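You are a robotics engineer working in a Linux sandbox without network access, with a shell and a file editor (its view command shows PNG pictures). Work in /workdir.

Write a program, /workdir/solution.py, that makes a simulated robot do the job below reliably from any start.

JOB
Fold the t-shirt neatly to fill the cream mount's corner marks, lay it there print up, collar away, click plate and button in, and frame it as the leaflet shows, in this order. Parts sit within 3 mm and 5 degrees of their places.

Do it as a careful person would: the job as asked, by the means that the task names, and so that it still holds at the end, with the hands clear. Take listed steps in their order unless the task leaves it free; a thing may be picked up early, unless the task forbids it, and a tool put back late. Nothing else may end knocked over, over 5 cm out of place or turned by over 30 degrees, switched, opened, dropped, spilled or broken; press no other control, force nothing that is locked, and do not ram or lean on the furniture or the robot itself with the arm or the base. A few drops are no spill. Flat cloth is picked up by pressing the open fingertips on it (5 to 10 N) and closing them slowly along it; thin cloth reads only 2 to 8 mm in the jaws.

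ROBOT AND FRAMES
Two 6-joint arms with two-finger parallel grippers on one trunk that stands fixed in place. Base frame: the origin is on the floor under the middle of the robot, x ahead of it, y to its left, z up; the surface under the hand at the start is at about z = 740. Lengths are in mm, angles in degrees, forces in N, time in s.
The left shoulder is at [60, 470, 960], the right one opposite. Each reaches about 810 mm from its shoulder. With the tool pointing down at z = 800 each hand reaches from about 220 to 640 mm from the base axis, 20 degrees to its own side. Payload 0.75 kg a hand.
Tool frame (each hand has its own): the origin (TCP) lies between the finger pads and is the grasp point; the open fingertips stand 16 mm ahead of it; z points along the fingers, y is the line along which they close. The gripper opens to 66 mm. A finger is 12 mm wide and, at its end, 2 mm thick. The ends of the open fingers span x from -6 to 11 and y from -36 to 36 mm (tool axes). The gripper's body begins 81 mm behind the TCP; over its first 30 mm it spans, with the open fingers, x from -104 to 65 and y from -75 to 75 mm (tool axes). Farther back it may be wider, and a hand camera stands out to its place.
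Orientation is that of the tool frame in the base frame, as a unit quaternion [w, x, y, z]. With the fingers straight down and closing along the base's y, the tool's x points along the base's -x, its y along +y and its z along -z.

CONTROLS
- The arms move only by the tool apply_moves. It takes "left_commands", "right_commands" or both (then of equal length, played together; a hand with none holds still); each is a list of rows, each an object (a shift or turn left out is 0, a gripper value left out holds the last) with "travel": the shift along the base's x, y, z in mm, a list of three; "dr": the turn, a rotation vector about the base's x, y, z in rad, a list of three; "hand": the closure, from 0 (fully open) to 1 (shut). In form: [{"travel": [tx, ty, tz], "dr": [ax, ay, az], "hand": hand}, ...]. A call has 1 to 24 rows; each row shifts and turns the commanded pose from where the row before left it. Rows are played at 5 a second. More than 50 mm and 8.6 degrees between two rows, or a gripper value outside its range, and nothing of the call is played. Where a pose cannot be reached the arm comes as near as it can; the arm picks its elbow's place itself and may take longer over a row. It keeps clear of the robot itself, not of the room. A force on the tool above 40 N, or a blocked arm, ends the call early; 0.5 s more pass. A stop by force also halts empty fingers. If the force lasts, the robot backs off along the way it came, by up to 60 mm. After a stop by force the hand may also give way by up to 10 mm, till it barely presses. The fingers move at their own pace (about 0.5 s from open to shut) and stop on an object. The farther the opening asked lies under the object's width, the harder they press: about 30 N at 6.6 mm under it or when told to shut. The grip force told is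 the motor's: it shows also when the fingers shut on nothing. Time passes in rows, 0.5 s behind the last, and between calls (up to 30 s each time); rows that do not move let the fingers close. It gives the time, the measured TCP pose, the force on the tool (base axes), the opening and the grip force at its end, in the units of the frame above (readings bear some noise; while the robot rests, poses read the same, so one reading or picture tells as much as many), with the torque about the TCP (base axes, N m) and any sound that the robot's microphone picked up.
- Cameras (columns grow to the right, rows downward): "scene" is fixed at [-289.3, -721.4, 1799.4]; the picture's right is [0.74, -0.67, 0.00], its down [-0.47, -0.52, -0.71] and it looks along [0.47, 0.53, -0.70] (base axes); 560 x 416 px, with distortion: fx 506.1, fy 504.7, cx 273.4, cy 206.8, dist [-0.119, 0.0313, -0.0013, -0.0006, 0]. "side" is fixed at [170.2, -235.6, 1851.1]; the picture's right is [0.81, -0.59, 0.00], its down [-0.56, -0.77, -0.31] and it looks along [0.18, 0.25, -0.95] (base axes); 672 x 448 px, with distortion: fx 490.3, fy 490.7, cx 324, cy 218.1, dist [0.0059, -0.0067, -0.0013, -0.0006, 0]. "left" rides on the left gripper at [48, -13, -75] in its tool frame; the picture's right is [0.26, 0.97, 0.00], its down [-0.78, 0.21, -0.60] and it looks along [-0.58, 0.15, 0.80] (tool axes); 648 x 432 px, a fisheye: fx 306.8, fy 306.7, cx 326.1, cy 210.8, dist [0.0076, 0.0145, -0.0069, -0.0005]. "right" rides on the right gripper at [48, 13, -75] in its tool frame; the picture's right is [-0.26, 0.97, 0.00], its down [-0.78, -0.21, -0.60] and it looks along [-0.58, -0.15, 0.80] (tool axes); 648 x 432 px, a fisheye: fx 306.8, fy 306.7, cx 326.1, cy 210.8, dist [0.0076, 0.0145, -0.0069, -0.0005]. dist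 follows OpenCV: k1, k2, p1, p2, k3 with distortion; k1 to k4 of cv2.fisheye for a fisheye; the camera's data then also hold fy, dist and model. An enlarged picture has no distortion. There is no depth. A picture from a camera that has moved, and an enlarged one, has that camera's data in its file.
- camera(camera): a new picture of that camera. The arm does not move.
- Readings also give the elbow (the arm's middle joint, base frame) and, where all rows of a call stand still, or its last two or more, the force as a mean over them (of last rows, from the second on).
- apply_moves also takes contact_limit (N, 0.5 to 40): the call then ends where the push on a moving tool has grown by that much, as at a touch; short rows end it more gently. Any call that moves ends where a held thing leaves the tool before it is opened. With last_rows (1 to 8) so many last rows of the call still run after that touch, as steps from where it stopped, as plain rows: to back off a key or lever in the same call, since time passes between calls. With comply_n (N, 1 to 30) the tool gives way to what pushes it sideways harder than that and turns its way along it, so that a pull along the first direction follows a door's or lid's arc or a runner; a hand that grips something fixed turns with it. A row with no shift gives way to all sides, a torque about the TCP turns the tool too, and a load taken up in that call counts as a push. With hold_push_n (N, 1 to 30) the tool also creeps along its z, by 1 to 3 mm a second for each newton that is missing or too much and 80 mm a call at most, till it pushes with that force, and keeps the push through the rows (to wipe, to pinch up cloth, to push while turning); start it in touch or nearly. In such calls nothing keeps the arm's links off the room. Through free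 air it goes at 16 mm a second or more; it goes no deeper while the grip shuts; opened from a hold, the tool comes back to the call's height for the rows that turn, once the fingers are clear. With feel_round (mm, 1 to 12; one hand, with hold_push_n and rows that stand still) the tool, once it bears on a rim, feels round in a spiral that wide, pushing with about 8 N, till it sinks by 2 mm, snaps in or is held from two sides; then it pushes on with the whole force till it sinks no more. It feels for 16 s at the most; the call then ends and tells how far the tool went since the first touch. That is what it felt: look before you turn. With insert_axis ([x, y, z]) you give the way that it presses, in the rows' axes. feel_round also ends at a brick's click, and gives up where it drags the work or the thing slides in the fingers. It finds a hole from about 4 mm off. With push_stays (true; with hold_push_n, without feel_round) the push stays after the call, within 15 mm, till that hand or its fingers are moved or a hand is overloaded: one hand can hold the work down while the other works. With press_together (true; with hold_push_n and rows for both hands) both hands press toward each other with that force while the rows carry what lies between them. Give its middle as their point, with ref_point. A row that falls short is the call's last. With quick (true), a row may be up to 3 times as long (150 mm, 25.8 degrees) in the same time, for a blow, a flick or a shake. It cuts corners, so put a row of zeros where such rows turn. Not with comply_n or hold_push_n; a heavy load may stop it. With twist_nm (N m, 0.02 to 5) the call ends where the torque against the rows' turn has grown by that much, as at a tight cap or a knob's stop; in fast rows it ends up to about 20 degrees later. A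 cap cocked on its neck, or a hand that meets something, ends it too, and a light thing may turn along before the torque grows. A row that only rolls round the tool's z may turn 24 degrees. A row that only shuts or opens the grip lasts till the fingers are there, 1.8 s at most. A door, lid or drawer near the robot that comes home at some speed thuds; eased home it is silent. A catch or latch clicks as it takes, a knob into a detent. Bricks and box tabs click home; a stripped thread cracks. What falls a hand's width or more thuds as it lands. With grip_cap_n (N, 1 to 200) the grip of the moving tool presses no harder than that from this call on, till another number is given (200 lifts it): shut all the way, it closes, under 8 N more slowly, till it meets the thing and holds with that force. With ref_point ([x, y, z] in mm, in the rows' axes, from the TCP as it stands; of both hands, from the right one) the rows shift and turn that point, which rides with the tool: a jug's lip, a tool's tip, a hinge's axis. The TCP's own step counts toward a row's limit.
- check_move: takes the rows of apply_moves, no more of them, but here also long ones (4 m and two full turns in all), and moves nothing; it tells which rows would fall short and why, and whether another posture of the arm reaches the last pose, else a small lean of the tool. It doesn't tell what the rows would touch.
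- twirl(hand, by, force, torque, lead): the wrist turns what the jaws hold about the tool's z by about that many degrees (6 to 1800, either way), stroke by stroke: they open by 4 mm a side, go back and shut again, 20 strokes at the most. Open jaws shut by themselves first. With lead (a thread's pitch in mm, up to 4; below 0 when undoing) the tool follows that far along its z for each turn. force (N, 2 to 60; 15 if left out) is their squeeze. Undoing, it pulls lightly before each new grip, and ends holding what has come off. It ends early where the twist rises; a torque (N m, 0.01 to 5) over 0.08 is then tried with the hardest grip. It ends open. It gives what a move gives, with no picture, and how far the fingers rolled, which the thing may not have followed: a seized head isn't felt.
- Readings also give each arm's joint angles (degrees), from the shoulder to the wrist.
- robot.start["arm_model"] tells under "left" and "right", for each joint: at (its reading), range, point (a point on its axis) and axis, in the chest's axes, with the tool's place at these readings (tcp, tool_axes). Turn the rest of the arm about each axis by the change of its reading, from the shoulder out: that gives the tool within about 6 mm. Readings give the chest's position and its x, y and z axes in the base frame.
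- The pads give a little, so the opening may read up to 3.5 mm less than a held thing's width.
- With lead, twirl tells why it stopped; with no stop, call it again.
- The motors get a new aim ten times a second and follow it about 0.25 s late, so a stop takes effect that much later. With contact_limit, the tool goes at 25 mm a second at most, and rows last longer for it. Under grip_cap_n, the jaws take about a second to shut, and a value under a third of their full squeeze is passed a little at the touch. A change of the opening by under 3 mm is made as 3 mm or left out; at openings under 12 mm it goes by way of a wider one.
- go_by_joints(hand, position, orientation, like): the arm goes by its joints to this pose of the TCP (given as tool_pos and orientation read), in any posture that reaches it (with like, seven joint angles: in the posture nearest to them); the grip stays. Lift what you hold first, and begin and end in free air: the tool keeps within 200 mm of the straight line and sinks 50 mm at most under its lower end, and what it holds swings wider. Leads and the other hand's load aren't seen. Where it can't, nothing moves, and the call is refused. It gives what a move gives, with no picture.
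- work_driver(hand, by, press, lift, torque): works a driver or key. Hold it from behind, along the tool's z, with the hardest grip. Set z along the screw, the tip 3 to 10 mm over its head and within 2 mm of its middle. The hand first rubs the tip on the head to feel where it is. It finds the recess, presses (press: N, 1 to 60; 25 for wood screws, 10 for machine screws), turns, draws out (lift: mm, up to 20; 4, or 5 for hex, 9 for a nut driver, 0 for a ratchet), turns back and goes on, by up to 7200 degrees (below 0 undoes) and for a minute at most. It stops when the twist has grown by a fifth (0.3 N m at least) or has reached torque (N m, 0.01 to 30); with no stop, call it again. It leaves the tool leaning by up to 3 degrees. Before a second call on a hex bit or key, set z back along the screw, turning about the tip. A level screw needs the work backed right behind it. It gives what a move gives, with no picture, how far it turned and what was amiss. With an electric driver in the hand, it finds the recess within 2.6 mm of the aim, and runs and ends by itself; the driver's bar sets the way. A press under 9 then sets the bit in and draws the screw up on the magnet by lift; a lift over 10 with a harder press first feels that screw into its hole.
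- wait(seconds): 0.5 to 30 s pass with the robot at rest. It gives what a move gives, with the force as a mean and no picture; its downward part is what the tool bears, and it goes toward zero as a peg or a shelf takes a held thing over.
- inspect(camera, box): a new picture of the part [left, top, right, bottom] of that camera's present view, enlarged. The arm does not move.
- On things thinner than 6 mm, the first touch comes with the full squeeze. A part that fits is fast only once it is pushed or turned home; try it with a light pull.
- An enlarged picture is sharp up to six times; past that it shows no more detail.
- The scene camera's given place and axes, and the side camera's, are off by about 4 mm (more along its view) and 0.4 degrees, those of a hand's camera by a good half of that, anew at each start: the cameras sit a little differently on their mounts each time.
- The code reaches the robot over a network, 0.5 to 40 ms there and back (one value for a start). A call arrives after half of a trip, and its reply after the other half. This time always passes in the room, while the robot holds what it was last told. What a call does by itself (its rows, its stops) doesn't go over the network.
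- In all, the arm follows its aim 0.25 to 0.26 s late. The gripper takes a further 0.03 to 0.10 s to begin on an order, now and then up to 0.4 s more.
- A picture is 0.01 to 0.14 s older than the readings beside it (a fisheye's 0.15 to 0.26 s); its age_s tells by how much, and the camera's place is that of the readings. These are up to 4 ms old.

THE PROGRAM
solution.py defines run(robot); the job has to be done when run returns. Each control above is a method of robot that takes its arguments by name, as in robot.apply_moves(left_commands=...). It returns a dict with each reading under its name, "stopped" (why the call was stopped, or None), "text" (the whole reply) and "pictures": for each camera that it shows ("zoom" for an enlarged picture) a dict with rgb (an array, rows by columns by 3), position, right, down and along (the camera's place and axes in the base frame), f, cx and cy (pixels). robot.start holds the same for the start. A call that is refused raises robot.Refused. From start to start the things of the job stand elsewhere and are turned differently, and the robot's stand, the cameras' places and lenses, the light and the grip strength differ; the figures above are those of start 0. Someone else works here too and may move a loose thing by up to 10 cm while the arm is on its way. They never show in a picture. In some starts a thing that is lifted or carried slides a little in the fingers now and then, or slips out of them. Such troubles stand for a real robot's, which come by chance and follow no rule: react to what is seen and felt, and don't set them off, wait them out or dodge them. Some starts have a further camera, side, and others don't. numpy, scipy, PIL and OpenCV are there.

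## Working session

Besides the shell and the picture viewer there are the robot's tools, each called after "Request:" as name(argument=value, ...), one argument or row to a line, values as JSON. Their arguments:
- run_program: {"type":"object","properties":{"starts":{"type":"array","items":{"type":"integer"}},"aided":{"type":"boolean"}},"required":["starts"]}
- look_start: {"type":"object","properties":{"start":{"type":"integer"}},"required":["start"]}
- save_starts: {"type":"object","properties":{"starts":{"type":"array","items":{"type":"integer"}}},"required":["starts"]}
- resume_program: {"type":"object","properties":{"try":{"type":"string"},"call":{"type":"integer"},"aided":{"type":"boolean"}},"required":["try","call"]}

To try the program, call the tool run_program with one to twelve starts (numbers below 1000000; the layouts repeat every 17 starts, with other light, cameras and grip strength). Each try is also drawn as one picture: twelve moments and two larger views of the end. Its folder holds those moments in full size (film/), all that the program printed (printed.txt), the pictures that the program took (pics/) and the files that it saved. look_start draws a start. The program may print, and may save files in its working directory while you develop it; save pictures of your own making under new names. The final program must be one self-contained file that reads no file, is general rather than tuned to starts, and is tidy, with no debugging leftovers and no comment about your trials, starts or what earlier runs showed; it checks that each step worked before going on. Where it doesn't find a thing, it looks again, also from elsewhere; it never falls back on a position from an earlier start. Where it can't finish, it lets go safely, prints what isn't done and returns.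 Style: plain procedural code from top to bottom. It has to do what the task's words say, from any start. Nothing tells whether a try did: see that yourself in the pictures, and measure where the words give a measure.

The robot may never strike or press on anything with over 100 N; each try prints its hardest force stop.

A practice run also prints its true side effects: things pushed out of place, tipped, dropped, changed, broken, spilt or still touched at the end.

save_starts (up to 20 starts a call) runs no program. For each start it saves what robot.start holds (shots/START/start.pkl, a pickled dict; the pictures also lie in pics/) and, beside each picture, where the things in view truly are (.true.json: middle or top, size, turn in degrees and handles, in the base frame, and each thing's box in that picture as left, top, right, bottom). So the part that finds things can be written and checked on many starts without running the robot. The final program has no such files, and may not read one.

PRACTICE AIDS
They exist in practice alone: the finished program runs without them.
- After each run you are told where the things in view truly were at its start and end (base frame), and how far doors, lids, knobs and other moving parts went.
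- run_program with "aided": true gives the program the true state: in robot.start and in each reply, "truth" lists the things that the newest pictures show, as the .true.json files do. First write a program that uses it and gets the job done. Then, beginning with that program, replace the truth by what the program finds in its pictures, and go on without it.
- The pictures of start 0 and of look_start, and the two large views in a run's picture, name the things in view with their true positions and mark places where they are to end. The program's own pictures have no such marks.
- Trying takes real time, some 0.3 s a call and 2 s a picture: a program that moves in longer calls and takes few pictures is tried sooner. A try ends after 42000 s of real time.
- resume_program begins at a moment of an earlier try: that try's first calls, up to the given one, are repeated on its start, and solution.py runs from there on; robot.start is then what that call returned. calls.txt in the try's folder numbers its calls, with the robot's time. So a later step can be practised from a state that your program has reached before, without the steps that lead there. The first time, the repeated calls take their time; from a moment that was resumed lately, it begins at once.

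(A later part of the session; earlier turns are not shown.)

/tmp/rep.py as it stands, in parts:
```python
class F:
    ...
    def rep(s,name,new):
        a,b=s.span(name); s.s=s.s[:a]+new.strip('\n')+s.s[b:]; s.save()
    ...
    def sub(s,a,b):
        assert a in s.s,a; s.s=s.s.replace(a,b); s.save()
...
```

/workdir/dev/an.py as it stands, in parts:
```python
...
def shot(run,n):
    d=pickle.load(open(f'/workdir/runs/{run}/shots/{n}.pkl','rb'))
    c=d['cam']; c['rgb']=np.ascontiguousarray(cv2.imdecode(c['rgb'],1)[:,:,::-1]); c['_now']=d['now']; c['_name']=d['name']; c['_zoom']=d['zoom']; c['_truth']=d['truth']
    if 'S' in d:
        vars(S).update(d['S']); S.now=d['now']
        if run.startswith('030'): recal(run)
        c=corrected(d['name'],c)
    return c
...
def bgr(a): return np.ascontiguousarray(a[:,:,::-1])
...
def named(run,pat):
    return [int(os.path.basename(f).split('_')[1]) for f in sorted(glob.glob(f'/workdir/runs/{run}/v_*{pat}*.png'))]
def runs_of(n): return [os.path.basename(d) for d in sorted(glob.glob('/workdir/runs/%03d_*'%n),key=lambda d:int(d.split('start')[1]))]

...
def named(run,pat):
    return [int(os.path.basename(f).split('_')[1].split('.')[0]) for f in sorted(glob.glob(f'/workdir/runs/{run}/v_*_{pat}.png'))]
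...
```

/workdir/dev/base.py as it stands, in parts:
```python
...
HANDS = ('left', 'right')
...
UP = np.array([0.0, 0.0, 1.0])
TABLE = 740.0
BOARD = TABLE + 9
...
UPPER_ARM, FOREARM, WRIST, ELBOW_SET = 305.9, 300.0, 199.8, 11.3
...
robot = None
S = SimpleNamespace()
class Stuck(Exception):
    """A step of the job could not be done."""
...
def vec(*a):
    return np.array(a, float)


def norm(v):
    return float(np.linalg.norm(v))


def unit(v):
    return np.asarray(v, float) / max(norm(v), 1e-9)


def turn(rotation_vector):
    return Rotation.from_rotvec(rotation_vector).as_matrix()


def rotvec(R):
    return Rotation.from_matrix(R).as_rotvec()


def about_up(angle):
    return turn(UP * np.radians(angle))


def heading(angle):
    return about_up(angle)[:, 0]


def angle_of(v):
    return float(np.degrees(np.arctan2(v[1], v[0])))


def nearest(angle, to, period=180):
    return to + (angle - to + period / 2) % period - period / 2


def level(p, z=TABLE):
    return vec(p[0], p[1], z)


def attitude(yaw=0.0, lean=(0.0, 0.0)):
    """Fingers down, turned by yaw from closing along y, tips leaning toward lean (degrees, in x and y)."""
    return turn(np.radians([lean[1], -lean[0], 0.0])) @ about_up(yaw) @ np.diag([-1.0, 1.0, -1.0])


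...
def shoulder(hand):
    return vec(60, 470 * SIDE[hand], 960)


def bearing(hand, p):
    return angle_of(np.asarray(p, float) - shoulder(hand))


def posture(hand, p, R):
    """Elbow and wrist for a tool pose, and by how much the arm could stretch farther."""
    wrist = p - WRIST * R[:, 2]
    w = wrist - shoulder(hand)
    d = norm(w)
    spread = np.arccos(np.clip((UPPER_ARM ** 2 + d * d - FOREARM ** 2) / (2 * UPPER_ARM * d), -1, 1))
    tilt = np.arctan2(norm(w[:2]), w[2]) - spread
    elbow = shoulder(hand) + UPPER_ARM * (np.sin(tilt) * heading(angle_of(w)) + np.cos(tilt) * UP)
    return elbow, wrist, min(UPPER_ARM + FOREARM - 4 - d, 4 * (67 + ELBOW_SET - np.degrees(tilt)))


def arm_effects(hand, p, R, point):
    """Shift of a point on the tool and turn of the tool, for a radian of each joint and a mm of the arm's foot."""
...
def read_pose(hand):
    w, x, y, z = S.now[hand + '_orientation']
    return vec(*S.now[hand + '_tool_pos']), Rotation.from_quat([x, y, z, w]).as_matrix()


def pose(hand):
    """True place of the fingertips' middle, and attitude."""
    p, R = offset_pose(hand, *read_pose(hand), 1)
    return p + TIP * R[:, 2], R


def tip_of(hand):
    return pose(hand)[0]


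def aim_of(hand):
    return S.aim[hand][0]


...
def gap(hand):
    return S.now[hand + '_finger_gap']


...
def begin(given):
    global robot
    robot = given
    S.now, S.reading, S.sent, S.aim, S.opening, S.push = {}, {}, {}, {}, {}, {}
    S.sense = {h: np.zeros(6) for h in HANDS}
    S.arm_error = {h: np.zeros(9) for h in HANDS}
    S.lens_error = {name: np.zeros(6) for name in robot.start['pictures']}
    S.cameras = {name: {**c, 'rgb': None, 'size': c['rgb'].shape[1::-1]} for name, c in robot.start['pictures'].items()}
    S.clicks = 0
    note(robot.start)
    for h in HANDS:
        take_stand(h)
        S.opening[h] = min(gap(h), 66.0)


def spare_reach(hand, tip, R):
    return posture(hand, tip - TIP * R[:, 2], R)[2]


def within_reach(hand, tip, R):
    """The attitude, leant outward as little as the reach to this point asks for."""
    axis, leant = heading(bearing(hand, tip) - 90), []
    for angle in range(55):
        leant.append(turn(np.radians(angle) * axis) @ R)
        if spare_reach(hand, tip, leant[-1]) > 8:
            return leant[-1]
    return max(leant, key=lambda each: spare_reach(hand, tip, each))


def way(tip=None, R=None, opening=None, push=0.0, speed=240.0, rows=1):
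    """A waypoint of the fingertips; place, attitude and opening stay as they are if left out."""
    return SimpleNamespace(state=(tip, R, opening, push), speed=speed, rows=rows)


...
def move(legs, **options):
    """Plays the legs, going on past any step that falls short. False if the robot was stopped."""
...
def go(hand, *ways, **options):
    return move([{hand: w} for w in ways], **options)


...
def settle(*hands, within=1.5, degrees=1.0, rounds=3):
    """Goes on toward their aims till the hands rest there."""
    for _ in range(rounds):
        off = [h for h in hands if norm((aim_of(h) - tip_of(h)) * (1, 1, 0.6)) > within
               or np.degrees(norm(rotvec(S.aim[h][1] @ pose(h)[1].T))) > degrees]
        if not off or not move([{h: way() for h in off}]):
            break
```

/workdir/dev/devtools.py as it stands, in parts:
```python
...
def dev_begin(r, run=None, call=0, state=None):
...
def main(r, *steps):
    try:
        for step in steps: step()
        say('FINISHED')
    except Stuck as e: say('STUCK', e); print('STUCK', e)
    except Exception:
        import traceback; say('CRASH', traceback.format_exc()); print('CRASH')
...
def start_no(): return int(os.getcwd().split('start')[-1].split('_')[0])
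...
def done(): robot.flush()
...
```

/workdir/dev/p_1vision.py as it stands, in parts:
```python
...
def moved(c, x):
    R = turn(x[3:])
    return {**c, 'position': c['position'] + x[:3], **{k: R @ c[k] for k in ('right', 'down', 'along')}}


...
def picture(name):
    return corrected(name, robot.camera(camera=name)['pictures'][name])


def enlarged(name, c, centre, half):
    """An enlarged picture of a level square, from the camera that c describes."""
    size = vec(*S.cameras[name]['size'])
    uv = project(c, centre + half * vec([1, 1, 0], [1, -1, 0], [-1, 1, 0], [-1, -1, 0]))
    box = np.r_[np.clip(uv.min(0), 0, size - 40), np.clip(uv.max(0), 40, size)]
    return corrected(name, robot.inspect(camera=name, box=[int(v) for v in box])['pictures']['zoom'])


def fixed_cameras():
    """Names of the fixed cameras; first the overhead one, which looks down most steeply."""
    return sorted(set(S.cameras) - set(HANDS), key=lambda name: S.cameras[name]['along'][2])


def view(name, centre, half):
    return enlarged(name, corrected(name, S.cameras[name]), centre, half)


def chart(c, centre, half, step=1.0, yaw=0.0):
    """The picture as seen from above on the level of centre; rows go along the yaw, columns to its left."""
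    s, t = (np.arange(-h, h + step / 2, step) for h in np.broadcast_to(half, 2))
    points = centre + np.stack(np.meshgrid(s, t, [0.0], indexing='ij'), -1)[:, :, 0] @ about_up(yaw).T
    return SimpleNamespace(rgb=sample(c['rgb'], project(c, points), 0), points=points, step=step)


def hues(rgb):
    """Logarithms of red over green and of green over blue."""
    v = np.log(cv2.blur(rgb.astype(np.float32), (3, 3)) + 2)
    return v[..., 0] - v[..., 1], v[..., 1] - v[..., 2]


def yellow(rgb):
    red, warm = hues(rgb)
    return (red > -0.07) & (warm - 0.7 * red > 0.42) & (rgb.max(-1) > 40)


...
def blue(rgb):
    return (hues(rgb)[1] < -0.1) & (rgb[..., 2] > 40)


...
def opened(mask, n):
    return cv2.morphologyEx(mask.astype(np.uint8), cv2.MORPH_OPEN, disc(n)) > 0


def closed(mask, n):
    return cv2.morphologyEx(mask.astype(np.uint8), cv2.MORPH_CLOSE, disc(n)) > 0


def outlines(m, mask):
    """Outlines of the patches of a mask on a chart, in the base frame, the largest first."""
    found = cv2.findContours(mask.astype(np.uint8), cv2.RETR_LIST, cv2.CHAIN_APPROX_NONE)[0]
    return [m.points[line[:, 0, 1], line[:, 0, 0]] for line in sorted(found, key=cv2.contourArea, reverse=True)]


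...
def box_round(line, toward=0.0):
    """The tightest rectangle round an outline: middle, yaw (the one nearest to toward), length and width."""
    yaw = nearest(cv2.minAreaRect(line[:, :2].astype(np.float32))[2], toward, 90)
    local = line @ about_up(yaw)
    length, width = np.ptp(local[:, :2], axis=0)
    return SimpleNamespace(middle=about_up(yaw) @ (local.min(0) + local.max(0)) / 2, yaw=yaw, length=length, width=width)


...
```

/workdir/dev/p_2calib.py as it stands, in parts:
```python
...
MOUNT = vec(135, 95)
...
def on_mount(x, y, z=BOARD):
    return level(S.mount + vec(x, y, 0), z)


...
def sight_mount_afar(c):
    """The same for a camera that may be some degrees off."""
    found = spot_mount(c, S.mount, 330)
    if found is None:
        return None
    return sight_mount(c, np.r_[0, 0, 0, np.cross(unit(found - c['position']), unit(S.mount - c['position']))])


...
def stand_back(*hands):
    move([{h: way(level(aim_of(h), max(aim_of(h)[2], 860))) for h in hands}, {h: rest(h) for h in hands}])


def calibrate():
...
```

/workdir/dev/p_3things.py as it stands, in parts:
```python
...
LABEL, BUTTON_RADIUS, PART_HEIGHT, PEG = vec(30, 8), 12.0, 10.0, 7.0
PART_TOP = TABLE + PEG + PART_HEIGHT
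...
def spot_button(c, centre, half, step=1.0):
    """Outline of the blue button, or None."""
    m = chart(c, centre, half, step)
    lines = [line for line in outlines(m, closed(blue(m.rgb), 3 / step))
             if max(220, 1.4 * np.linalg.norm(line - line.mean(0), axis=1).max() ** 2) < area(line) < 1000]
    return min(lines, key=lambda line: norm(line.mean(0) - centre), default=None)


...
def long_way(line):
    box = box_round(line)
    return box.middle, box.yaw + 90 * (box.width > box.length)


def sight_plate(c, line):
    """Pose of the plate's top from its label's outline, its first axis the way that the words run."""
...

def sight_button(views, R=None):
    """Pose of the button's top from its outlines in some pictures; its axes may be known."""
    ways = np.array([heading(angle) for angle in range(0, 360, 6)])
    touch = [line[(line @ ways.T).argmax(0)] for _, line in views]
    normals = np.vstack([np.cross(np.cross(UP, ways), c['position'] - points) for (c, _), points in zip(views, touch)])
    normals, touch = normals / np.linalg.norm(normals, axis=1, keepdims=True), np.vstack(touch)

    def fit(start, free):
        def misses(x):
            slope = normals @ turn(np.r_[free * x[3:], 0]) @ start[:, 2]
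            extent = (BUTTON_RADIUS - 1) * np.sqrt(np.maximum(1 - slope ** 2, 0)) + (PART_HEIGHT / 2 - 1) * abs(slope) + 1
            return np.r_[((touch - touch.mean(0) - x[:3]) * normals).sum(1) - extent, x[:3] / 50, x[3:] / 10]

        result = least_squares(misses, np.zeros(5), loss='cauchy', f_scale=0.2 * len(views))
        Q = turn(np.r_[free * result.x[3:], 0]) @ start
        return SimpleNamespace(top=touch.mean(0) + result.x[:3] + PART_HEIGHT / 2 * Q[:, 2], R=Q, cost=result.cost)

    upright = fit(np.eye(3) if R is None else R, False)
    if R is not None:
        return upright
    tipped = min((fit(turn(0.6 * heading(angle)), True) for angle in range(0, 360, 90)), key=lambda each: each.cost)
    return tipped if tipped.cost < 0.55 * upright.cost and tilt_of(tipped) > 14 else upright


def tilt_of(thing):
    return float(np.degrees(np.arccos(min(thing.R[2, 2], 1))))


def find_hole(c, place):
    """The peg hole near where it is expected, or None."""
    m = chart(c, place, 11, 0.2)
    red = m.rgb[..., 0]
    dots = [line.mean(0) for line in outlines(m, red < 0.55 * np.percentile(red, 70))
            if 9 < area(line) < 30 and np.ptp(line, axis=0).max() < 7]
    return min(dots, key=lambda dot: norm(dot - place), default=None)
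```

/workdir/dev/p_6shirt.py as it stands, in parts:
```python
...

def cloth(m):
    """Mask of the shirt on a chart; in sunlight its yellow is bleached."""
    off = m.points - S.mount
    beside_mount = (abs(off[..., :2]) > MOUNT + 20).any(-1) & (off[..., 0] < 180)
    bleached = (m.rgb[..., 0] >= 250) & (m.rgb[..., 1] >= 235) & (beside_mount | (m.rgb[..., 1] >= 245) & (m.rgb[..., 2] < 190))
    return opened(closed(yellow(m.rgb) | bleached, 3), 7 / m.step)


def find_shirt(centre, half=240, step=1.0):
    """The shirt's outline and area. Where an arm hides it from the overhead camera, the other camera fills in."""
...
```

View /tmp/m.png

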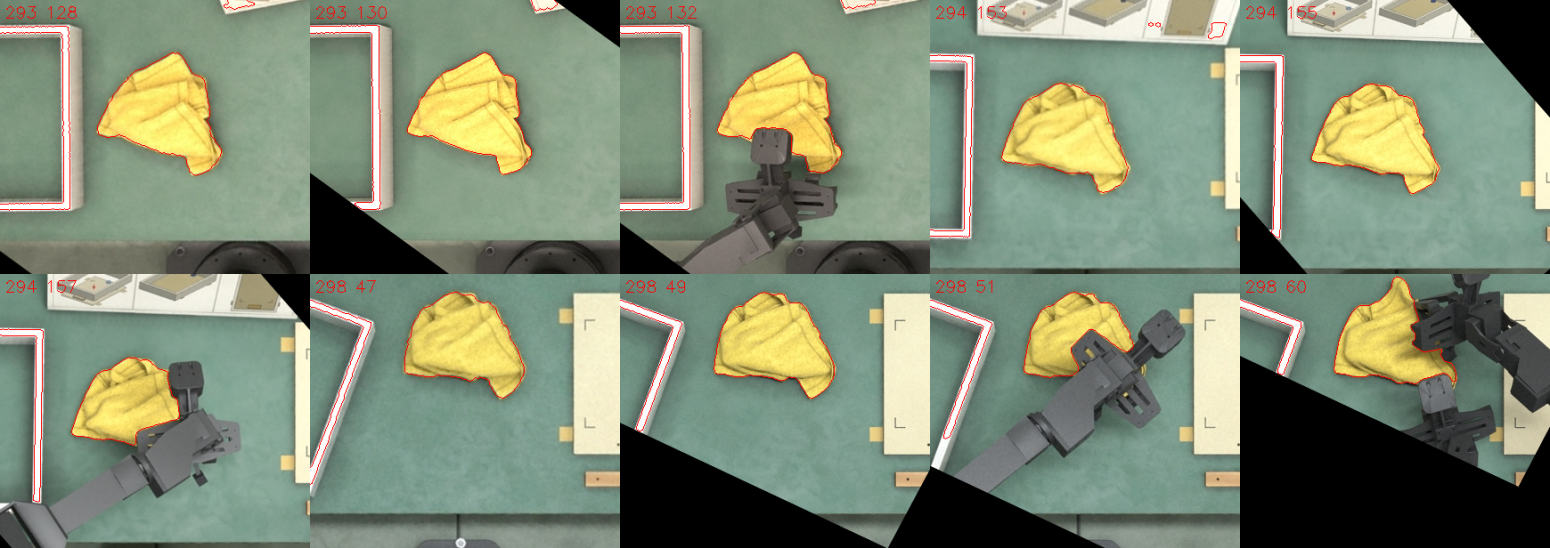

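```bash
cd /workdir; mkdir -p old/dev5; cp dev/*.py old/dev5/; cat tools/rep.py; cat > /tmp/r.py <<'E'
exec(open('/workdir/tools/rep.py').read())
f=F('base.py')
f.rep('posture','''def posture(hand, p, R):
    """Elbow and wrist for a tool pose, and the arm's margin to being stretched out or straight in the wrist."""
    wrist = p - WRIST * R[:, 2]
    w = wrist - shoulder(hand)
    d, outward = norm(w), unit(level(w, 0))
    spread = np.arccos(np.clip((UPPER_ARM ** 2 + d * d - FOREARM ** 2) / (2 * UPPER_ARM * d), -1, 1))
    tilt = np.arctan2(norm(w[:2]), w[2]) - spread
    elbow = shoulder(hand) + UPPER_ARM * (np.sin(tilt) * outward + np.cos(tilt) * UP)
    forearm_lean, tool_lean = (np.degrees(np.arctan2(v @ outward, -v[2])) for v in (wrist - elbow, R[:, 2]))
    return elbow, wrist, min(UPPER_ARM + FOREARM - 4 - d, 4 * (67 + ELBOW_SET - np.degrees(tilt)), forearm_lean - tool_lean)
''')
f.rep('within_reach','''def within_reach(hand, tip, R):
    """The attitude, leant outward or inward as little as the arm needs to get to this point."""
    axis, leant = heading(bearing(hand, tip) - 90), []
    for angle in sorted(range(-35, 55), key=abs):
        leant.append(turn(np.radians(angle) * axis) @ R)
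        if spare_reach(hand, tip, leant[-1]) > 8:
            return leant[-1]
    return max(leant, key=lambda each: spare_reach(hand, tip, each))
''')
f.sub("    S.clicks = 0\n","    S.tint = {name: tint_of(c) for name, c in robot.start['pictures'].items()}\n    S.clicks = 0\n")
f.sub('''        if not off or not move([{h: way() for h in off}]):
            break
''','''        if not off or not move([{h: way() for h in off}]):
            break


def home_in(hand, tip, R, within=0.6):
    """Comes down to a pose, each time by the same way, so that the joints' friction errs alike and can be allowed for."""
    aside = 5 * heading(bearing(hand, tip) + 135)
    for _ in range(3):
        go(hand, way(tip + aside + 8 * UP, R), way(), way(tip + 8 * UP), way(tip, speed=20))
        if norm((tip_of(hand) - tip)[:2]) < within:
            break
    S.aim[hand] = level(tip_of(hand), tip[2]), pose(hand)[1]
''')
f=F('p_1vision.py')
f.rep('corrected','''def tint_of(c):
    """Gains that give the table its usual green in a camera's pictures."""
    rgb = chart(c, vec(450, 0, TABLE), (200, 450), 4.0).rgb
    red, warm = hues(rgb)
    table = (abs(warm - red - 0.36) < 0.2) & (rgb[..., 1] > 50) & (rgb.max(-1) < 240)
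    return np.exp([-np.median(np.r_[red[table] + 0.2, 0]), 0, np.median(np.r_[warm[table] - 0.15, 0])])


def corrected(name, c):
    """A picture without its colour cast and with its camera at the calibrated pose."""
    x = S.lens_error[name]
    if name in HANDS:
        p, R = read_pose(name)
        x = np.r_[R @ x[:3], R @ x[3:]] + arm_effects(name, p, R, c['position']) @ S.arm_error[name]
    if c['rgb'] is not None:
        c = {**c, 'rgb': np.where(c['rgb'] < 254, np.minimum(c['rgb'] * S.tint[name] + 0.5, 255), 255).astype(np.uint8)}
    return moved(c, x)
''')
f.sub("return (hues(rgb)[1] < -0.1) & (rgb[..., 2] > 40)","return (hues(rgb)[1] < -0.15) & (rgb[..., 2] > 30)")
f=F('p_3things.py')
f.sub("outlines(m, closed(blue(m.rgb), 3 / step))","outlines(m, opened(closed(blue(m.rgb), 3 / step), 8 / step))")
f.rep('sight_button','''def fit_button(c, line, top, R, spreads, angles=range(0, 360, 6)):
    """Pose of the button's top whose silhouette touches an outline's tangents in some directions.

    spreads tells how far off the guess may be in height and in the turn about its second axis.
    """
    ways = np.array([heading(angle) for angle in angles])
    touch = line[(line @ ways.T).argmax(0)]
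    normals = np.cross(np.cross(UP, ways), c['position'] - touch)
    normals /= np.linalg.norm(normals, axis=1, keepdims=True)

    def misses(x):
        axis = R @ vec(np.sin(x[3]), 0, np.cos(x[3]))
        slope = normals @ axis
        extent = (BUTTON_RADIUS - 1) * np.sqrt(1 - slope ** 2) + (PART_HEIGHT / 2 - 1) * abs(slope) + 1
        off = ((touch - top - x[:3] + PART_HEIGHT / 2 * axis) * normals).sum(1) - extent
        return np.r_[np.sign(off) * np.sqrt(np.log1p((off / 0.25) ** 2) * 12 / len(off)), x[2:] / spreads]

    fit = least_squares(misses, np.r_[(touch.mean(0) - top)[:2], 0, 0], x_scale=[1, 1, 1, 0.05], ftol=1e-4)
    return SimpleNamespace(top=top + fit.x[:3], R=R @ turn([0, fit.x[3], 0]), cost=fit.cost)


def sight_button(c, line, yaw):
    """Pose of a button that stands on its peg or has tipped; its first axis is this yaw or the way that it leans."""
    middle = level(line.mean(0), PART_TOP)
    upright = fit_button(c, line, middle, about_up(yaw), (4, 0.01))
    tipped = min((fit_button(c, line, middle - 4 * UP, about_up(angle) @ turn([0, 0.56, 0]), (4, 0.02)) for angle in range(0, 360, 15)),
                 key=lambda each: each.cost)
    say('costs', round(upright.cost, 2), round(tipped.cost, 2))
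    return tipped if tipped.cost < 0.7 * upright.cost - 0.2 else upright
''')
E
python3 /tmp/r.py; python3 - <<'E'
s=open('/workdir/dev/an.py').read()
s=s.replace("""        vars(S).update(d['S']); S.now=d['now']
""","""        vars(S).update(d['S']); S.now=d['now']
        if 'tint' not in d['S']: S.tint=tints(run)
""")
s+='''
_T={}
def start_cam(run,name):
    f=f'/workdir/runs/{run}/pics/000_{name}.png'; c=json.load(open(f[:-4]+'.json')); c={k:(np.array(v) if isinstance(v,list) else v) for k,v in c.items()}; c['rgb']=bgr(cv2.imread(f)); return c
def tints(run):
    if run not in _T: _T[run]={n:tint_of(start_cam(run,n)) for n in ('side','scene','left','right')}
    return _T[run]
MT={0:(410,-247),1:(510,-248),2:(510,-348),3:(460,-198),4:(510,-448),5:(460,-298),6:(460,-298),7:(460,-298),8:(460,-498),9:(510,-248),10:(510,-248),11:(510,-248),12:(460,-198),13:(460,-298),14:(560,-398),15:(460,-298),16:(510,-248)}
'''
open('/workdir/dev/an.py','w').write(s)
E
cat > /tmp/a.py <<'E'
exec(open('/workdir/dev/an.py').read())
import time
def say(*a): global last; last=a
for n in (6,8,10): c=shot('045_start303',n); print(sight_mount_afar(c) is not None,end=' ')
print()
for run in runs_of(45)+runs_of(38):
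    s=int(run.split('start')[1])
    for n in (named(run,'sightpart')+named(run,'button'))[:14]:
        c=shot(run,n); t=[t for t in c['_truth'] or [] if 'button' in t['name']]
        if not t or c['_name']!='right' or gap('right')<28: continue
        t=t[0]; p=vec(*t['centre'])+S.mount-vec(*MT[s%17],749)
        if norm((p-tip_of('right'))[:2])>60 or p[2]>751: continue
        line=spot_button(c,level(p,PART_TOP),42,0.25)
        if line is None: print(s,n,'none'); continue
        t0=time.time(); b=sight_button(c,line,0)
        print(s,n,'true tilt',t['tilt'],'got',round(tilt_of(b)),round(angle_of(b.R[:,0])),last[1:],'err',b.top-(8.5 if t['tilt']<10 else 6)*b.R[:,2]-p,'%.1fs'%(time.time()-t0))
E
python3 /tmp/a.py
```

```text
class F:
    def __init__(s,p): s.p='/workdir/dev/'+p; s.s=open(s.p).read()
    def span(s,name):
        a=s.s.index('\ndef %s('%name)+1; b=s.s.find('\n\n\n',a); return a,(len(s.s)-1 if b<0 else b)
    def rep(s,name,new):
        a,b=s.span(name); s.s=s.s[:a]+new.strip('\n')+s.s[b:]; s.save()
    def cut(s,name):
        a,b=s.span(name); s.s=s.s[:a-3]+s.s[b:]; s.save()
    def sub(s,a,b):
        assert a in s.s,a; s.s=s.s.replace(a,b); s.save()
    def save(s): open(s.p,'w').write(s.s)
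True True True 
289 59 true tilt 0 got 0 0 (np.float64(0.7), np.float64(3.22)) err [ 1.   1.3 -1.4] 0.2s
290 57 true tilt 0 got 0 0 (np.float64(0.97), np.float64(3.41)) err [ 0.5  0.3 -0.9] 0.2s
290 181 true tilt 33 got 32 -75 (np.float64(9.4), np.float64(1.13)) err [ 0.8 -0.6  0. ] 0.2s
290 184 true tilt 33 got 31 -75 (np.float64(11.54), np.float64(1.32)) err [ 0.9 -1.   0.2] 0.2s
291 69 true tilt 0 got 0 0 (np.float64(0.67), np.float64(3.59)) err [ 2.3 -1.6  0.8] 0.2s
291 276 true tilt 0 got 0 0 (np.float64(0.57), np.float64(2.63)) err [-0.7 -0.2 -2.4] 0.2s
292 154 true tilt 0 got 0 0 (np.float64(1.31), np.float64(2.9)) err [ 0.5  0.6 -1. ] 0.1s
292 231 true tilt 0 got 32 180 (np.float64(5.51), np.float64(2.18)) err [ 5.3  0.3 -6. ] 0.2s
293 75 true tilt 0 got 0 0 (np.float64(0.69), np.float64(2.87)) err [ 1.9  0.5 -0.1] 0.1s
294 52 true tilt 33 got 32 -150 (np.float64(3.7), np.float64(0.76)) err [-0.3  0.6 -1.3] 0.1s
294 55 true tilt 33 got 32 180 (np.float64(4.82), np.float64(1.43)) err [-0.1 -1.1 -1.4] 0.1s
297 54 true tilt 0 got 0 0 (np.float64(0.56), np.float64(4.08)) err [1.8 1.1 1.2] 0.2s
297 69 true tilt 31 got 32 -30 (np.float64(8.67), np.float64(2.03)) err [2.5 1.8 2.7] 0.2s
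297 72 true tilt 31 got 31 -30 (np.float64(11.92), np.float64(3.42)) err [2.7 1.1 3. ] 0.2s
301 185 true tilt 0 got 0 0 (np.float64(0.86), np.float64(3.4)) err [ 1.4 -1.5 -0.2] 0.1s
302 70 true tilt 0 got 0 0 (np.float64(0.63), np.float64(2.59)) err [-0.6 -0.7 -1.1] 0.2s
302 413 true tilt 0 got 0 0 (np.float64(0.73), np.float64(2.74)) err [-0.7 -1.6 -2.6] 0.2s
302 513 true tilt 33 got 32 165 (np.float64(3.12), np.float64(0.33)) err [-0.8 -1.3 -0.4] 0.1s
302 615 true tilt 33 got 32 150 (np.float64(2.97), np.float64(0.31)) err [-0.4 -0.8 -0.5] 0.2s
302 618 true tilt 33 got 32 165 (np.float64(4.78), np.float64(0.87)) err [-0.  -0.9  0.2] 0.1s
304 57 true tilt 0 got 0 0 (np.float64(0.62), np.float64(3.31)) err [ 0.9 -1.   0.1] 0.1s
272 49 true tilt 0 got 0 0 (np.float64(0.4), np.float64(2.85)) err [ 0.1  1.  -0.7] 0.2s
272 60 true tilt 31 got 32 -105 (np.float64(4.29), np.float64(0.76)) err [-0.3 -0.5  2.3] 0.1s
273 47 true tilt 0 got 0 0 (np.float64(0.99), np.float64(3.23)) err [ 0.5 -1.2 -1.1] 0.2s
274 67 true tilt 0 got 0 0 (np.float64(0.32), np.float64(3.2)) err [ 0.4 -1.3  0.5] 0.1s
276 59 true tilt 0 got 0 0 (np.float64(0.45), np.float64(2.48)) err [ 1.3  0.  -0.8] 0.1s
278 70 true tilt 0 got 0 0 (np.float64(0.79), np.float64(3.02)) err [ 0.9 -1.5 -1.5] 0.2s
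285 59 true tilt 0 got 0 0 (np.float64(0.63), np.float64(2.34)) err [ 1.4  0.7 -0.8] 0.3s
286 56 true tilt 0 got 0 0 (np.float64(0.86), np.float64(3.35)) err [ 0.7 -0.5 -0.7] 0.2s
287 45 true tilt 0 got 0 0 (np.float64(0.44), np.float64(3.15)) err [ 1.1 -1.4  0.3] 0.2s
```

```bash
cd /workdir; cat > dev/p_4parts.py <<'E'


# ---------------------------------------------------------------- plate and button

IN_MOUNT = {'plate': [(-119, 20), (-119, -20)], 'button': [(119, 0)]}
IN_HOLDER = {'plate': [(-177, 55), (-177, 15)], 'button': [(-177, -65)]}
ON_TABLE = {'plate': (-60, -230), 'button': (-140, -170)}
WIDTH = {'plate': 20.0, 'button': 24.0}
GRIP_DEPTH = {'plate': 8.0, 'button': 9.5}
SPOT = {'plate': spot_label, 'button': spot_button}
CARRY = {'plate': PART_TOP + 36, 'button': PART_TOP + 50}
PAD_MIDDLE = 3.0


def hold_of(hand, thing):
    """A thing's pose as it rides with the hand."""
    tip, R = pose(hand)
    return SimpleNamespace(top=(thing.top - tip) @ R, R=R.T @ thing.R)


def bring(hold, top, R):
    """Fingertips and attitude that give the held thing this pose."""
    Q = R @ hold.R.T
    return top - Q @ hold.top, Q


def carried(hand, hold):
    tip, R = pose(hand)
    return SimpleNamespace(top=tip + R @ hold.top, R=R @ hold.R)


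def swing_to(hand, tip, R, opening=None):
    """Goes to a pose, turning the wrist the way round that its range allows."""
    start, Q = S.aim[hand]
    first, last = (nearest(angle_of(-each[:, 0]), bearing(hand, p), 360) for p, each in ((start, Q), (tip, R)))
    halfway = [way((start + tip) / 2, attitude((first + last) / 2), opening)] if abs(last - first) > 120 else []
    return go(hand, *halfway, way(tip, R, opening))


def seat(holes):
    """Where the top of a part is that sits in these holes."""
    return on_mount(*np.mean(holes, 0), BOARD + PART_HEIGHT)


def facing(place):
    """The yaw for handling the button: outward, but sideways near the shoulder, where the hand cannot lean outward."""
    return bearing('right', place) + 75 * (norm((place - shoulder('right'))[:2]) < 400)


def look_for(name):
    """Outline of a part on or round the mount, or None. After the fixed cameras the right hand's looks too."""
    centres = [on_mount(-40, y, PART_TOP) for y in (-180, 200, 500)]
    for camera in fixed_cameras():
        for centre in centres:
            line = SPOT[name](view(camera, centre, 220), centre, (200, 220))
            if line is not None:
                return line
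    for centre in centres[:2]:
        outward = bearing('right', centre)
        go('right', way(level(centre - 50 * heading(outward), 980), attitude(outward), 66), way())
        line = SPOT[name](picture('right'), centre, 220)
        if line is not None:
            return line
    stand_back('right')
    return None


def close_look(name, near):
    """An enlarged picture of a part by the right hand's camera and the part's outline in it, or None."""
    c = picture('right')
    line = SPOT[name](c, near, 130, 0.6)
    if line is None:
        return None
    near = box_round(line).middle
    c = enlarged('right', c, near, 42)
    line = SPOT[name](c, near, 42, 0.25)
    return None if line is None else (c, line)


def sight_part(name, near):
    """Pose of a part that lies under the right hand, or None. Over wood, only the rim of the button's top shows well."""
    seen = close_look(name, near)
    if seen is None or name == 'plate':
        return seen and sight_plate(*seen)
    c, line = seen
    for place in (seat(IN_MOUNT[name]), seat(IN_HOLDER[name])):
        away = angle_of(place - c['position'])
        part = fit_button(c, line, place, about_up(facing(place)), (2, 0.01), away + np.arange(-90, 91, 6))
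        if norm((part.top - place)[:2]) < 3.5 and part.cost < 3:
            return part
    return sight_button(c, line, facing(line.mean(0)))


def squared(hold):
    """A part's pose in the hand once the fingers' faces have squared it."""
    across = hold.R[:, 1]
    return SimpleNamespace(top=hold.top, R=turn(np.cross(across, vec(0, np.sign(across[1]), 0))) @ hold.R)


def sight_held(name, hold):
    """The part's pose in the right hand, measured anew if it shows. The fingers hide the button's sides."""
    guess = carried('right', hold)
    seen = close_look(name, guess.top)
    ends = angle_of(guess.R[:, 0]) + np.r_[-40:41:5, 140:221:5]
    part = seen and (sight_plate(*seen) if name == 'plate' else fit_button(*seen, guess.top, guess.R, (1.2, 0.07), ends))
    if not part or norm(part.top - guess.top) > 15:
        return hold
    say('held', name, hold.top, hold_of('right', part).top, np.degrees(rotvec(hold_of('right', part).R @ hold.R.T)), true_part(name, part))
    return squared(hold_of('right', part))


def grip_attitude(name, part):
    """Fingers closing across the part, and leaning part of the way with one that has tipped."""
    outward, yaw = bearing('right', part.top), angle_of(part.R[:, 0])
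    if name == 'button':
        yaw = np.clip(nearest(yaw, outward, 360), outward - 165, outward + 165)
        R = attitude(yaw, (11 - 0.8 * tilt_of(part)) * heading(yaw))
    else:
        R = attitude(nearest(yaw, outward), -np.clip(tilt_of(part) - 8, 0, 30) * unit(level(part.R[:, 2], 0)))
    return within_reach('right', part.top - 10 * UP, R)


def holds_part(name):
    return abs(gap('right') - WIDTH[name] + 1) < 3.5


def hover_over(name):
    """Brings the right hand over a part, following it if it is moved. Gives its pose, or None."""
    line = look_for(name)
    if line is None:
        return None
    top, yaw = long_way(line)
    part = SimpleNamespace(top=top, R=about_up(yaw if name == 'plate' else facing(top)))
    for _ in range(4):
        over, R = part.top, grip_attitude(name, part)
        go('right', way(level(aim_of('right'), max(aim_of('right')[2], 820))))
        swing_to('right', over - 62 * R[:, 2], R, 40)
        go('right', way())
        part = sight_part(name, over)
        if part is None or norm((part.top - over)[:2]) < 20 and grip_attitude(name, part)[:, 0] @ R[:, 0] > 0.85:
            return part
    return None


def take_part(name):
    """Picks a part up with the right hand, closing gently so that it stays as it stands. Gives its pose in the hand, or None."""
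    part = hover_over(name)
    if part is None:
        return None
    say('part', name, part.top - S.mount, np.degrees(part.R[:2, 2]), round(angle_of(part.R[:, 0]), 1), true_part(name, part))
    R = grip_attitude(name, part)
    tip = part.top - (GRIP_DEPTH[name] + V['deeper']) * part.R[:, 2] - PAD_MIDDLE * R[:, 0]
    go('right', way(tip - 45 * R[:, 2], R, WIDTH[name] + 12))
    home_in('right', tip - 17 * R[:, 2], R, 1.0)
    go('right', way(aim_of('right') + 17 * R[:, 2], speed=45), way())
    say('down', (tip_of('right') - tip) @ R)
    go('right', way(opening=0), way(rows=5), grip_cap_n=V['cap'])
    go('right', way(rows=3), grip_cap_n=200)
    hold = squared(hold_of('right', part))
    if holds_part(name):
        go('right', way(aim_of('right') + 12 * UP, speed=40), way(level(aim_of('right'), CARRY[name]), speed=100), way())
    if holds_part(name):
        return sight_held(name, hold)
    say('MISSED', gap('right'))
    go('right', way(opening=45), way(aim_of('right') + 60 * UP))
    return None


def standing(name, hold, place):
    """The part's axes for standing at a place; on the mount the plate's words run along the near edge."""
    if name == 'button':
        return about_up(facing(place))
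    return about_up(nearest(-90, angle_of(carried('right', hold).R[:, 0]), 360 if norm(place - seat(IN_MOUNT[name])) < 20 else 180))


def carry_part(name, tip, R):
    """Carries the held part over to a pose. False if it is lost on the way."""
    return (go('right', way(level(aim_of('right'), CARRY[name]))) and swing_to('right', level(tip, CARRY[name]), R)
            and go('right', way(tip), way()) and holds_part(name))


def leave_part(name):
    go('right', way(opening=WIDTH[name] + 2), way(opening=WIDTH[name] + 11, rows=2), way(),
       way(aim_of('right') + 14 * UP, speed=60), way(aim_of('right') + 48 * UP, speed=120), way(opening=40))


def put_down(name, hold):
    """Stands the held part on the table, to the right of the mount."""
    place = on_mount(*ON_TABLE[name], PART_TOP)
    tip, R = bring(hold, place, standing(name, hold, place))
    if carry_part(name, tip + 15 * UP, R):
        home_in('right', tip + 4 * UP, R, 2)
        go('right', way(aim_of('right') - 5.5 * UP, speed=15), way(rows=2))
        say('stood', (tip_of('right') - tip))
    leave_part(name)


def peck(tip, R):
    """Presses the held part lightly down at a place. Gives the height that the fingertips come to."""
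    home_in('right', tip + 3.5 * UP, R)
    at = tip_of('right')
    go('right', way(aim_of('right') - 3.5 * UP, speed=18), way(aim_of('right') - 9 * UP, push=V['peck'], rows=3), way(push=V['peck']))
    say('try', (at - S.goal)[:2], tip_of('right') - S.goal, S.clicks)
    return tip_of('right')[2]


def set_in(name, hold, holes):
    """Feels the held part's pegs into their holes and leaves it there. False if they did not go in."""
    place = seat(holes) + PEG * UP
    for _ in range(2):
        tip, R = bring(hold, place, standing(name, hold, place))
        hole = max((on_mount(*each) for each in holes), key=lambda each: each @ R[:, 0])
        if not carry_part(name, tip + level(hole - place - 41 * R[:, 0], 10), R):
            return False
        hold, seen = sight_held(name, hold), find_hole(picture('right'), hole)
        say('hole', None if seen is None else (seen - hole)[:2])
        tip, R = bring(hold, place if seen is None else place + seen - hole, standing(name, hold, place))
        S.goal = tip.copy()
        tip[2] = peck(tip + vec(0, 7, 0), R) + 0.5
        for radius, count in ((0, 1), (1.4, 6), (2.7, 12)):
            for angle in np.arange(count) * 360 / count:
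                sunk = tip[2] - peck(tip + radius * heading(angle), R)
                if not holds_part(name):
                    return False
                if sunk > 3.2:
                    go('right', way(tip_of('right')))
                    leave_part(name)
                    return True
    return False


def sits_in(name, holes):
    """Where the part's top is, if the right hand's camera shows it upright in these holes; else None."""
    place = seat(holes)
    part = sight_part(name, place)
    say('placed', name, part and (part.top - place, round(tilt_of(part), 1), round(angle_of(part.R[:, 0]), 1), round(getattr(part, 'cost', 0), 1), true_part(name, part)))
    if part and norm((part.top - place)[:2]) < 3.5 and part.top[2] < place[2] + 4.5 and tilt_of(part) < 14:
        return level(part.top, place[2])
    return None


def bring_to(name, holes):
    """Takes a part from where it lies and sets it into some holes. False if that went wrong."""
    hold = take_part(name)
    if hold and set_in(name, hold, holes):
        return True
    if hold and holds_part(name):
        put_down(name, hold)
    return False


def park_part(name):
    """Gets a part out of the shirt's way, into the peg holder. False if it is not to be seen."""
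    for _ in range(5):
        line = look_for(name)
        if line is None:
            return False
        x, y, _ = line.mean(0) - S.mount
        if y < -170 or y < -108 and x < -90 or y < 45 and x < -160:
            return True
        if bring_to(name, IN_HOLDER[name]):
            sits_in(name, IN_HOLDER[name])
        stand_back('right')
    raise Stuck('the %s could not be put aside' % name)


def press_home(top, clicks):
    """Presses on a part with the shut fingertips, harder each time, till it has clicked."""
    R = S.aim['right'][1]
    tip = top - PAD_MIDDLE * level(R[:, 0], 0)
    for push in (17, 23, 29):
        go('right', way(tip + 16 * UP, opening=0))
        home_in('right', tip + 6 * UP, R, 1.5)
        go('right', way(aim_of('right') - 6 * UP, speed=30), way(push=push, rows=5), way(push=push, rows=3), way(rows=2))
        say('pressed', push, tip_of('right') - tip, S.clicks - clicks)
        if S.clicks > clicks:
            break
    go('right', way(tip + 20 * UP, speed=100), way(tip + 45 * UP, opening=40), way())


def click_in(name):
    for _ in range(5):
        clicks = S.clicks
        top = sits_in(name, IN_MOUNT[name]) if bring_to(name, IN_MOUNT[name]) else None
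        if top is not None:
            press_home(top, clicks)
            if S.clicks > clicks and sits_in(name, IN_MOUNT[name]) is not None:
                return stand_back('right')
        stand_back('right')
    raise Stuck('the %s did not click in' % name)
E
cat >> dev/devtools.py <<'E'
def true_part(name, part):
    t = getattr(S, 'truth', {}).get(name)
    if not t: return ''
    MT={0:(410,-247),1:(510,-248),2:(510,-348),3:(460,-198),4:(510,-448),5:(460,-298),6:(460,-298),7:(460,-298),8:(460,-498),9:(510,-248),10:(510,-248),11:(510,-248),12:(460,-198),13:(460,-298),14:(560,-398),15:(460,-298),16:(510,-248)}
    return 'TRUE tilt %d err %s' % (t['tilt'], part.top - 8.5 * part.R[:, 2] - (vec(*t['centre']) + S.mount - vec(*MT[start_no() % 17], BOARD)))
E
python3 - <<'E'
exec(open('/workdir/tools/rep.py').read())
f=F('p_6shirt.py')
f.rep('cloth','''def cloth(m):
    """Mask of the shirt on a chart; in sunlight parts of its yellow are bleached."""
    off = m.points - S.mount
    beside_mount = (abs(off[..., :2]) > MOUNT + 20).any(-1) & (off[..., 0] < 180)
    bleached = (m.rgb[..., 0] >= 250) & (m.rgb[..., 1] >= 235) & (beside_mount | (m.rgb[..., 1] >= 245) & (m.rgb[..., 2] < 190))
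    mask = opened(closed(yellow(m.rgb) | bleached, 3), 7 / m.step)
    patches = cv2.connectedComponents(mask.astype(np.uint8))[1]
    return mask & (np.bincount(patches.ravel(), opened(yellow(m.rgb), 3).ravel()) * m.step ** 2 > 700)[patches]
''')
E
cat > /tmp/e.py <<'E'
def run(r):
    global V
    dev_begin(r); i=start_no()%17
    V=dict(cap=[5,5,200][i%3],deeper=[0,0,0,-2][i%4],peck=[3,1][i//2%2])
    say(V)
    def cycle(name):
        if look_for(name) is None: return say('unseen',name)
        for k in range(3 if name=='button' else 2):
            if bring_to(name,IN_HOLDER[name]): sits_in(name,IN_HOLDER[name])
            stand_back('right')
            if k==(2 if name=='button' else 1): break
            hold=take_part(name)
            if hold: put_down(name,hold)
            stand_back('right')
        return True
    def job():
        calibrate(); ok={n:cycle(n) for n in ('button','plate')}
        for n in ('plate','button'):
            if ok[n]: click_in(n)
    main(r,job); done()
E
tools/b < /tmp/e.py
```

```text
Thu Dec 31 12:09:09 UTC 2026
```

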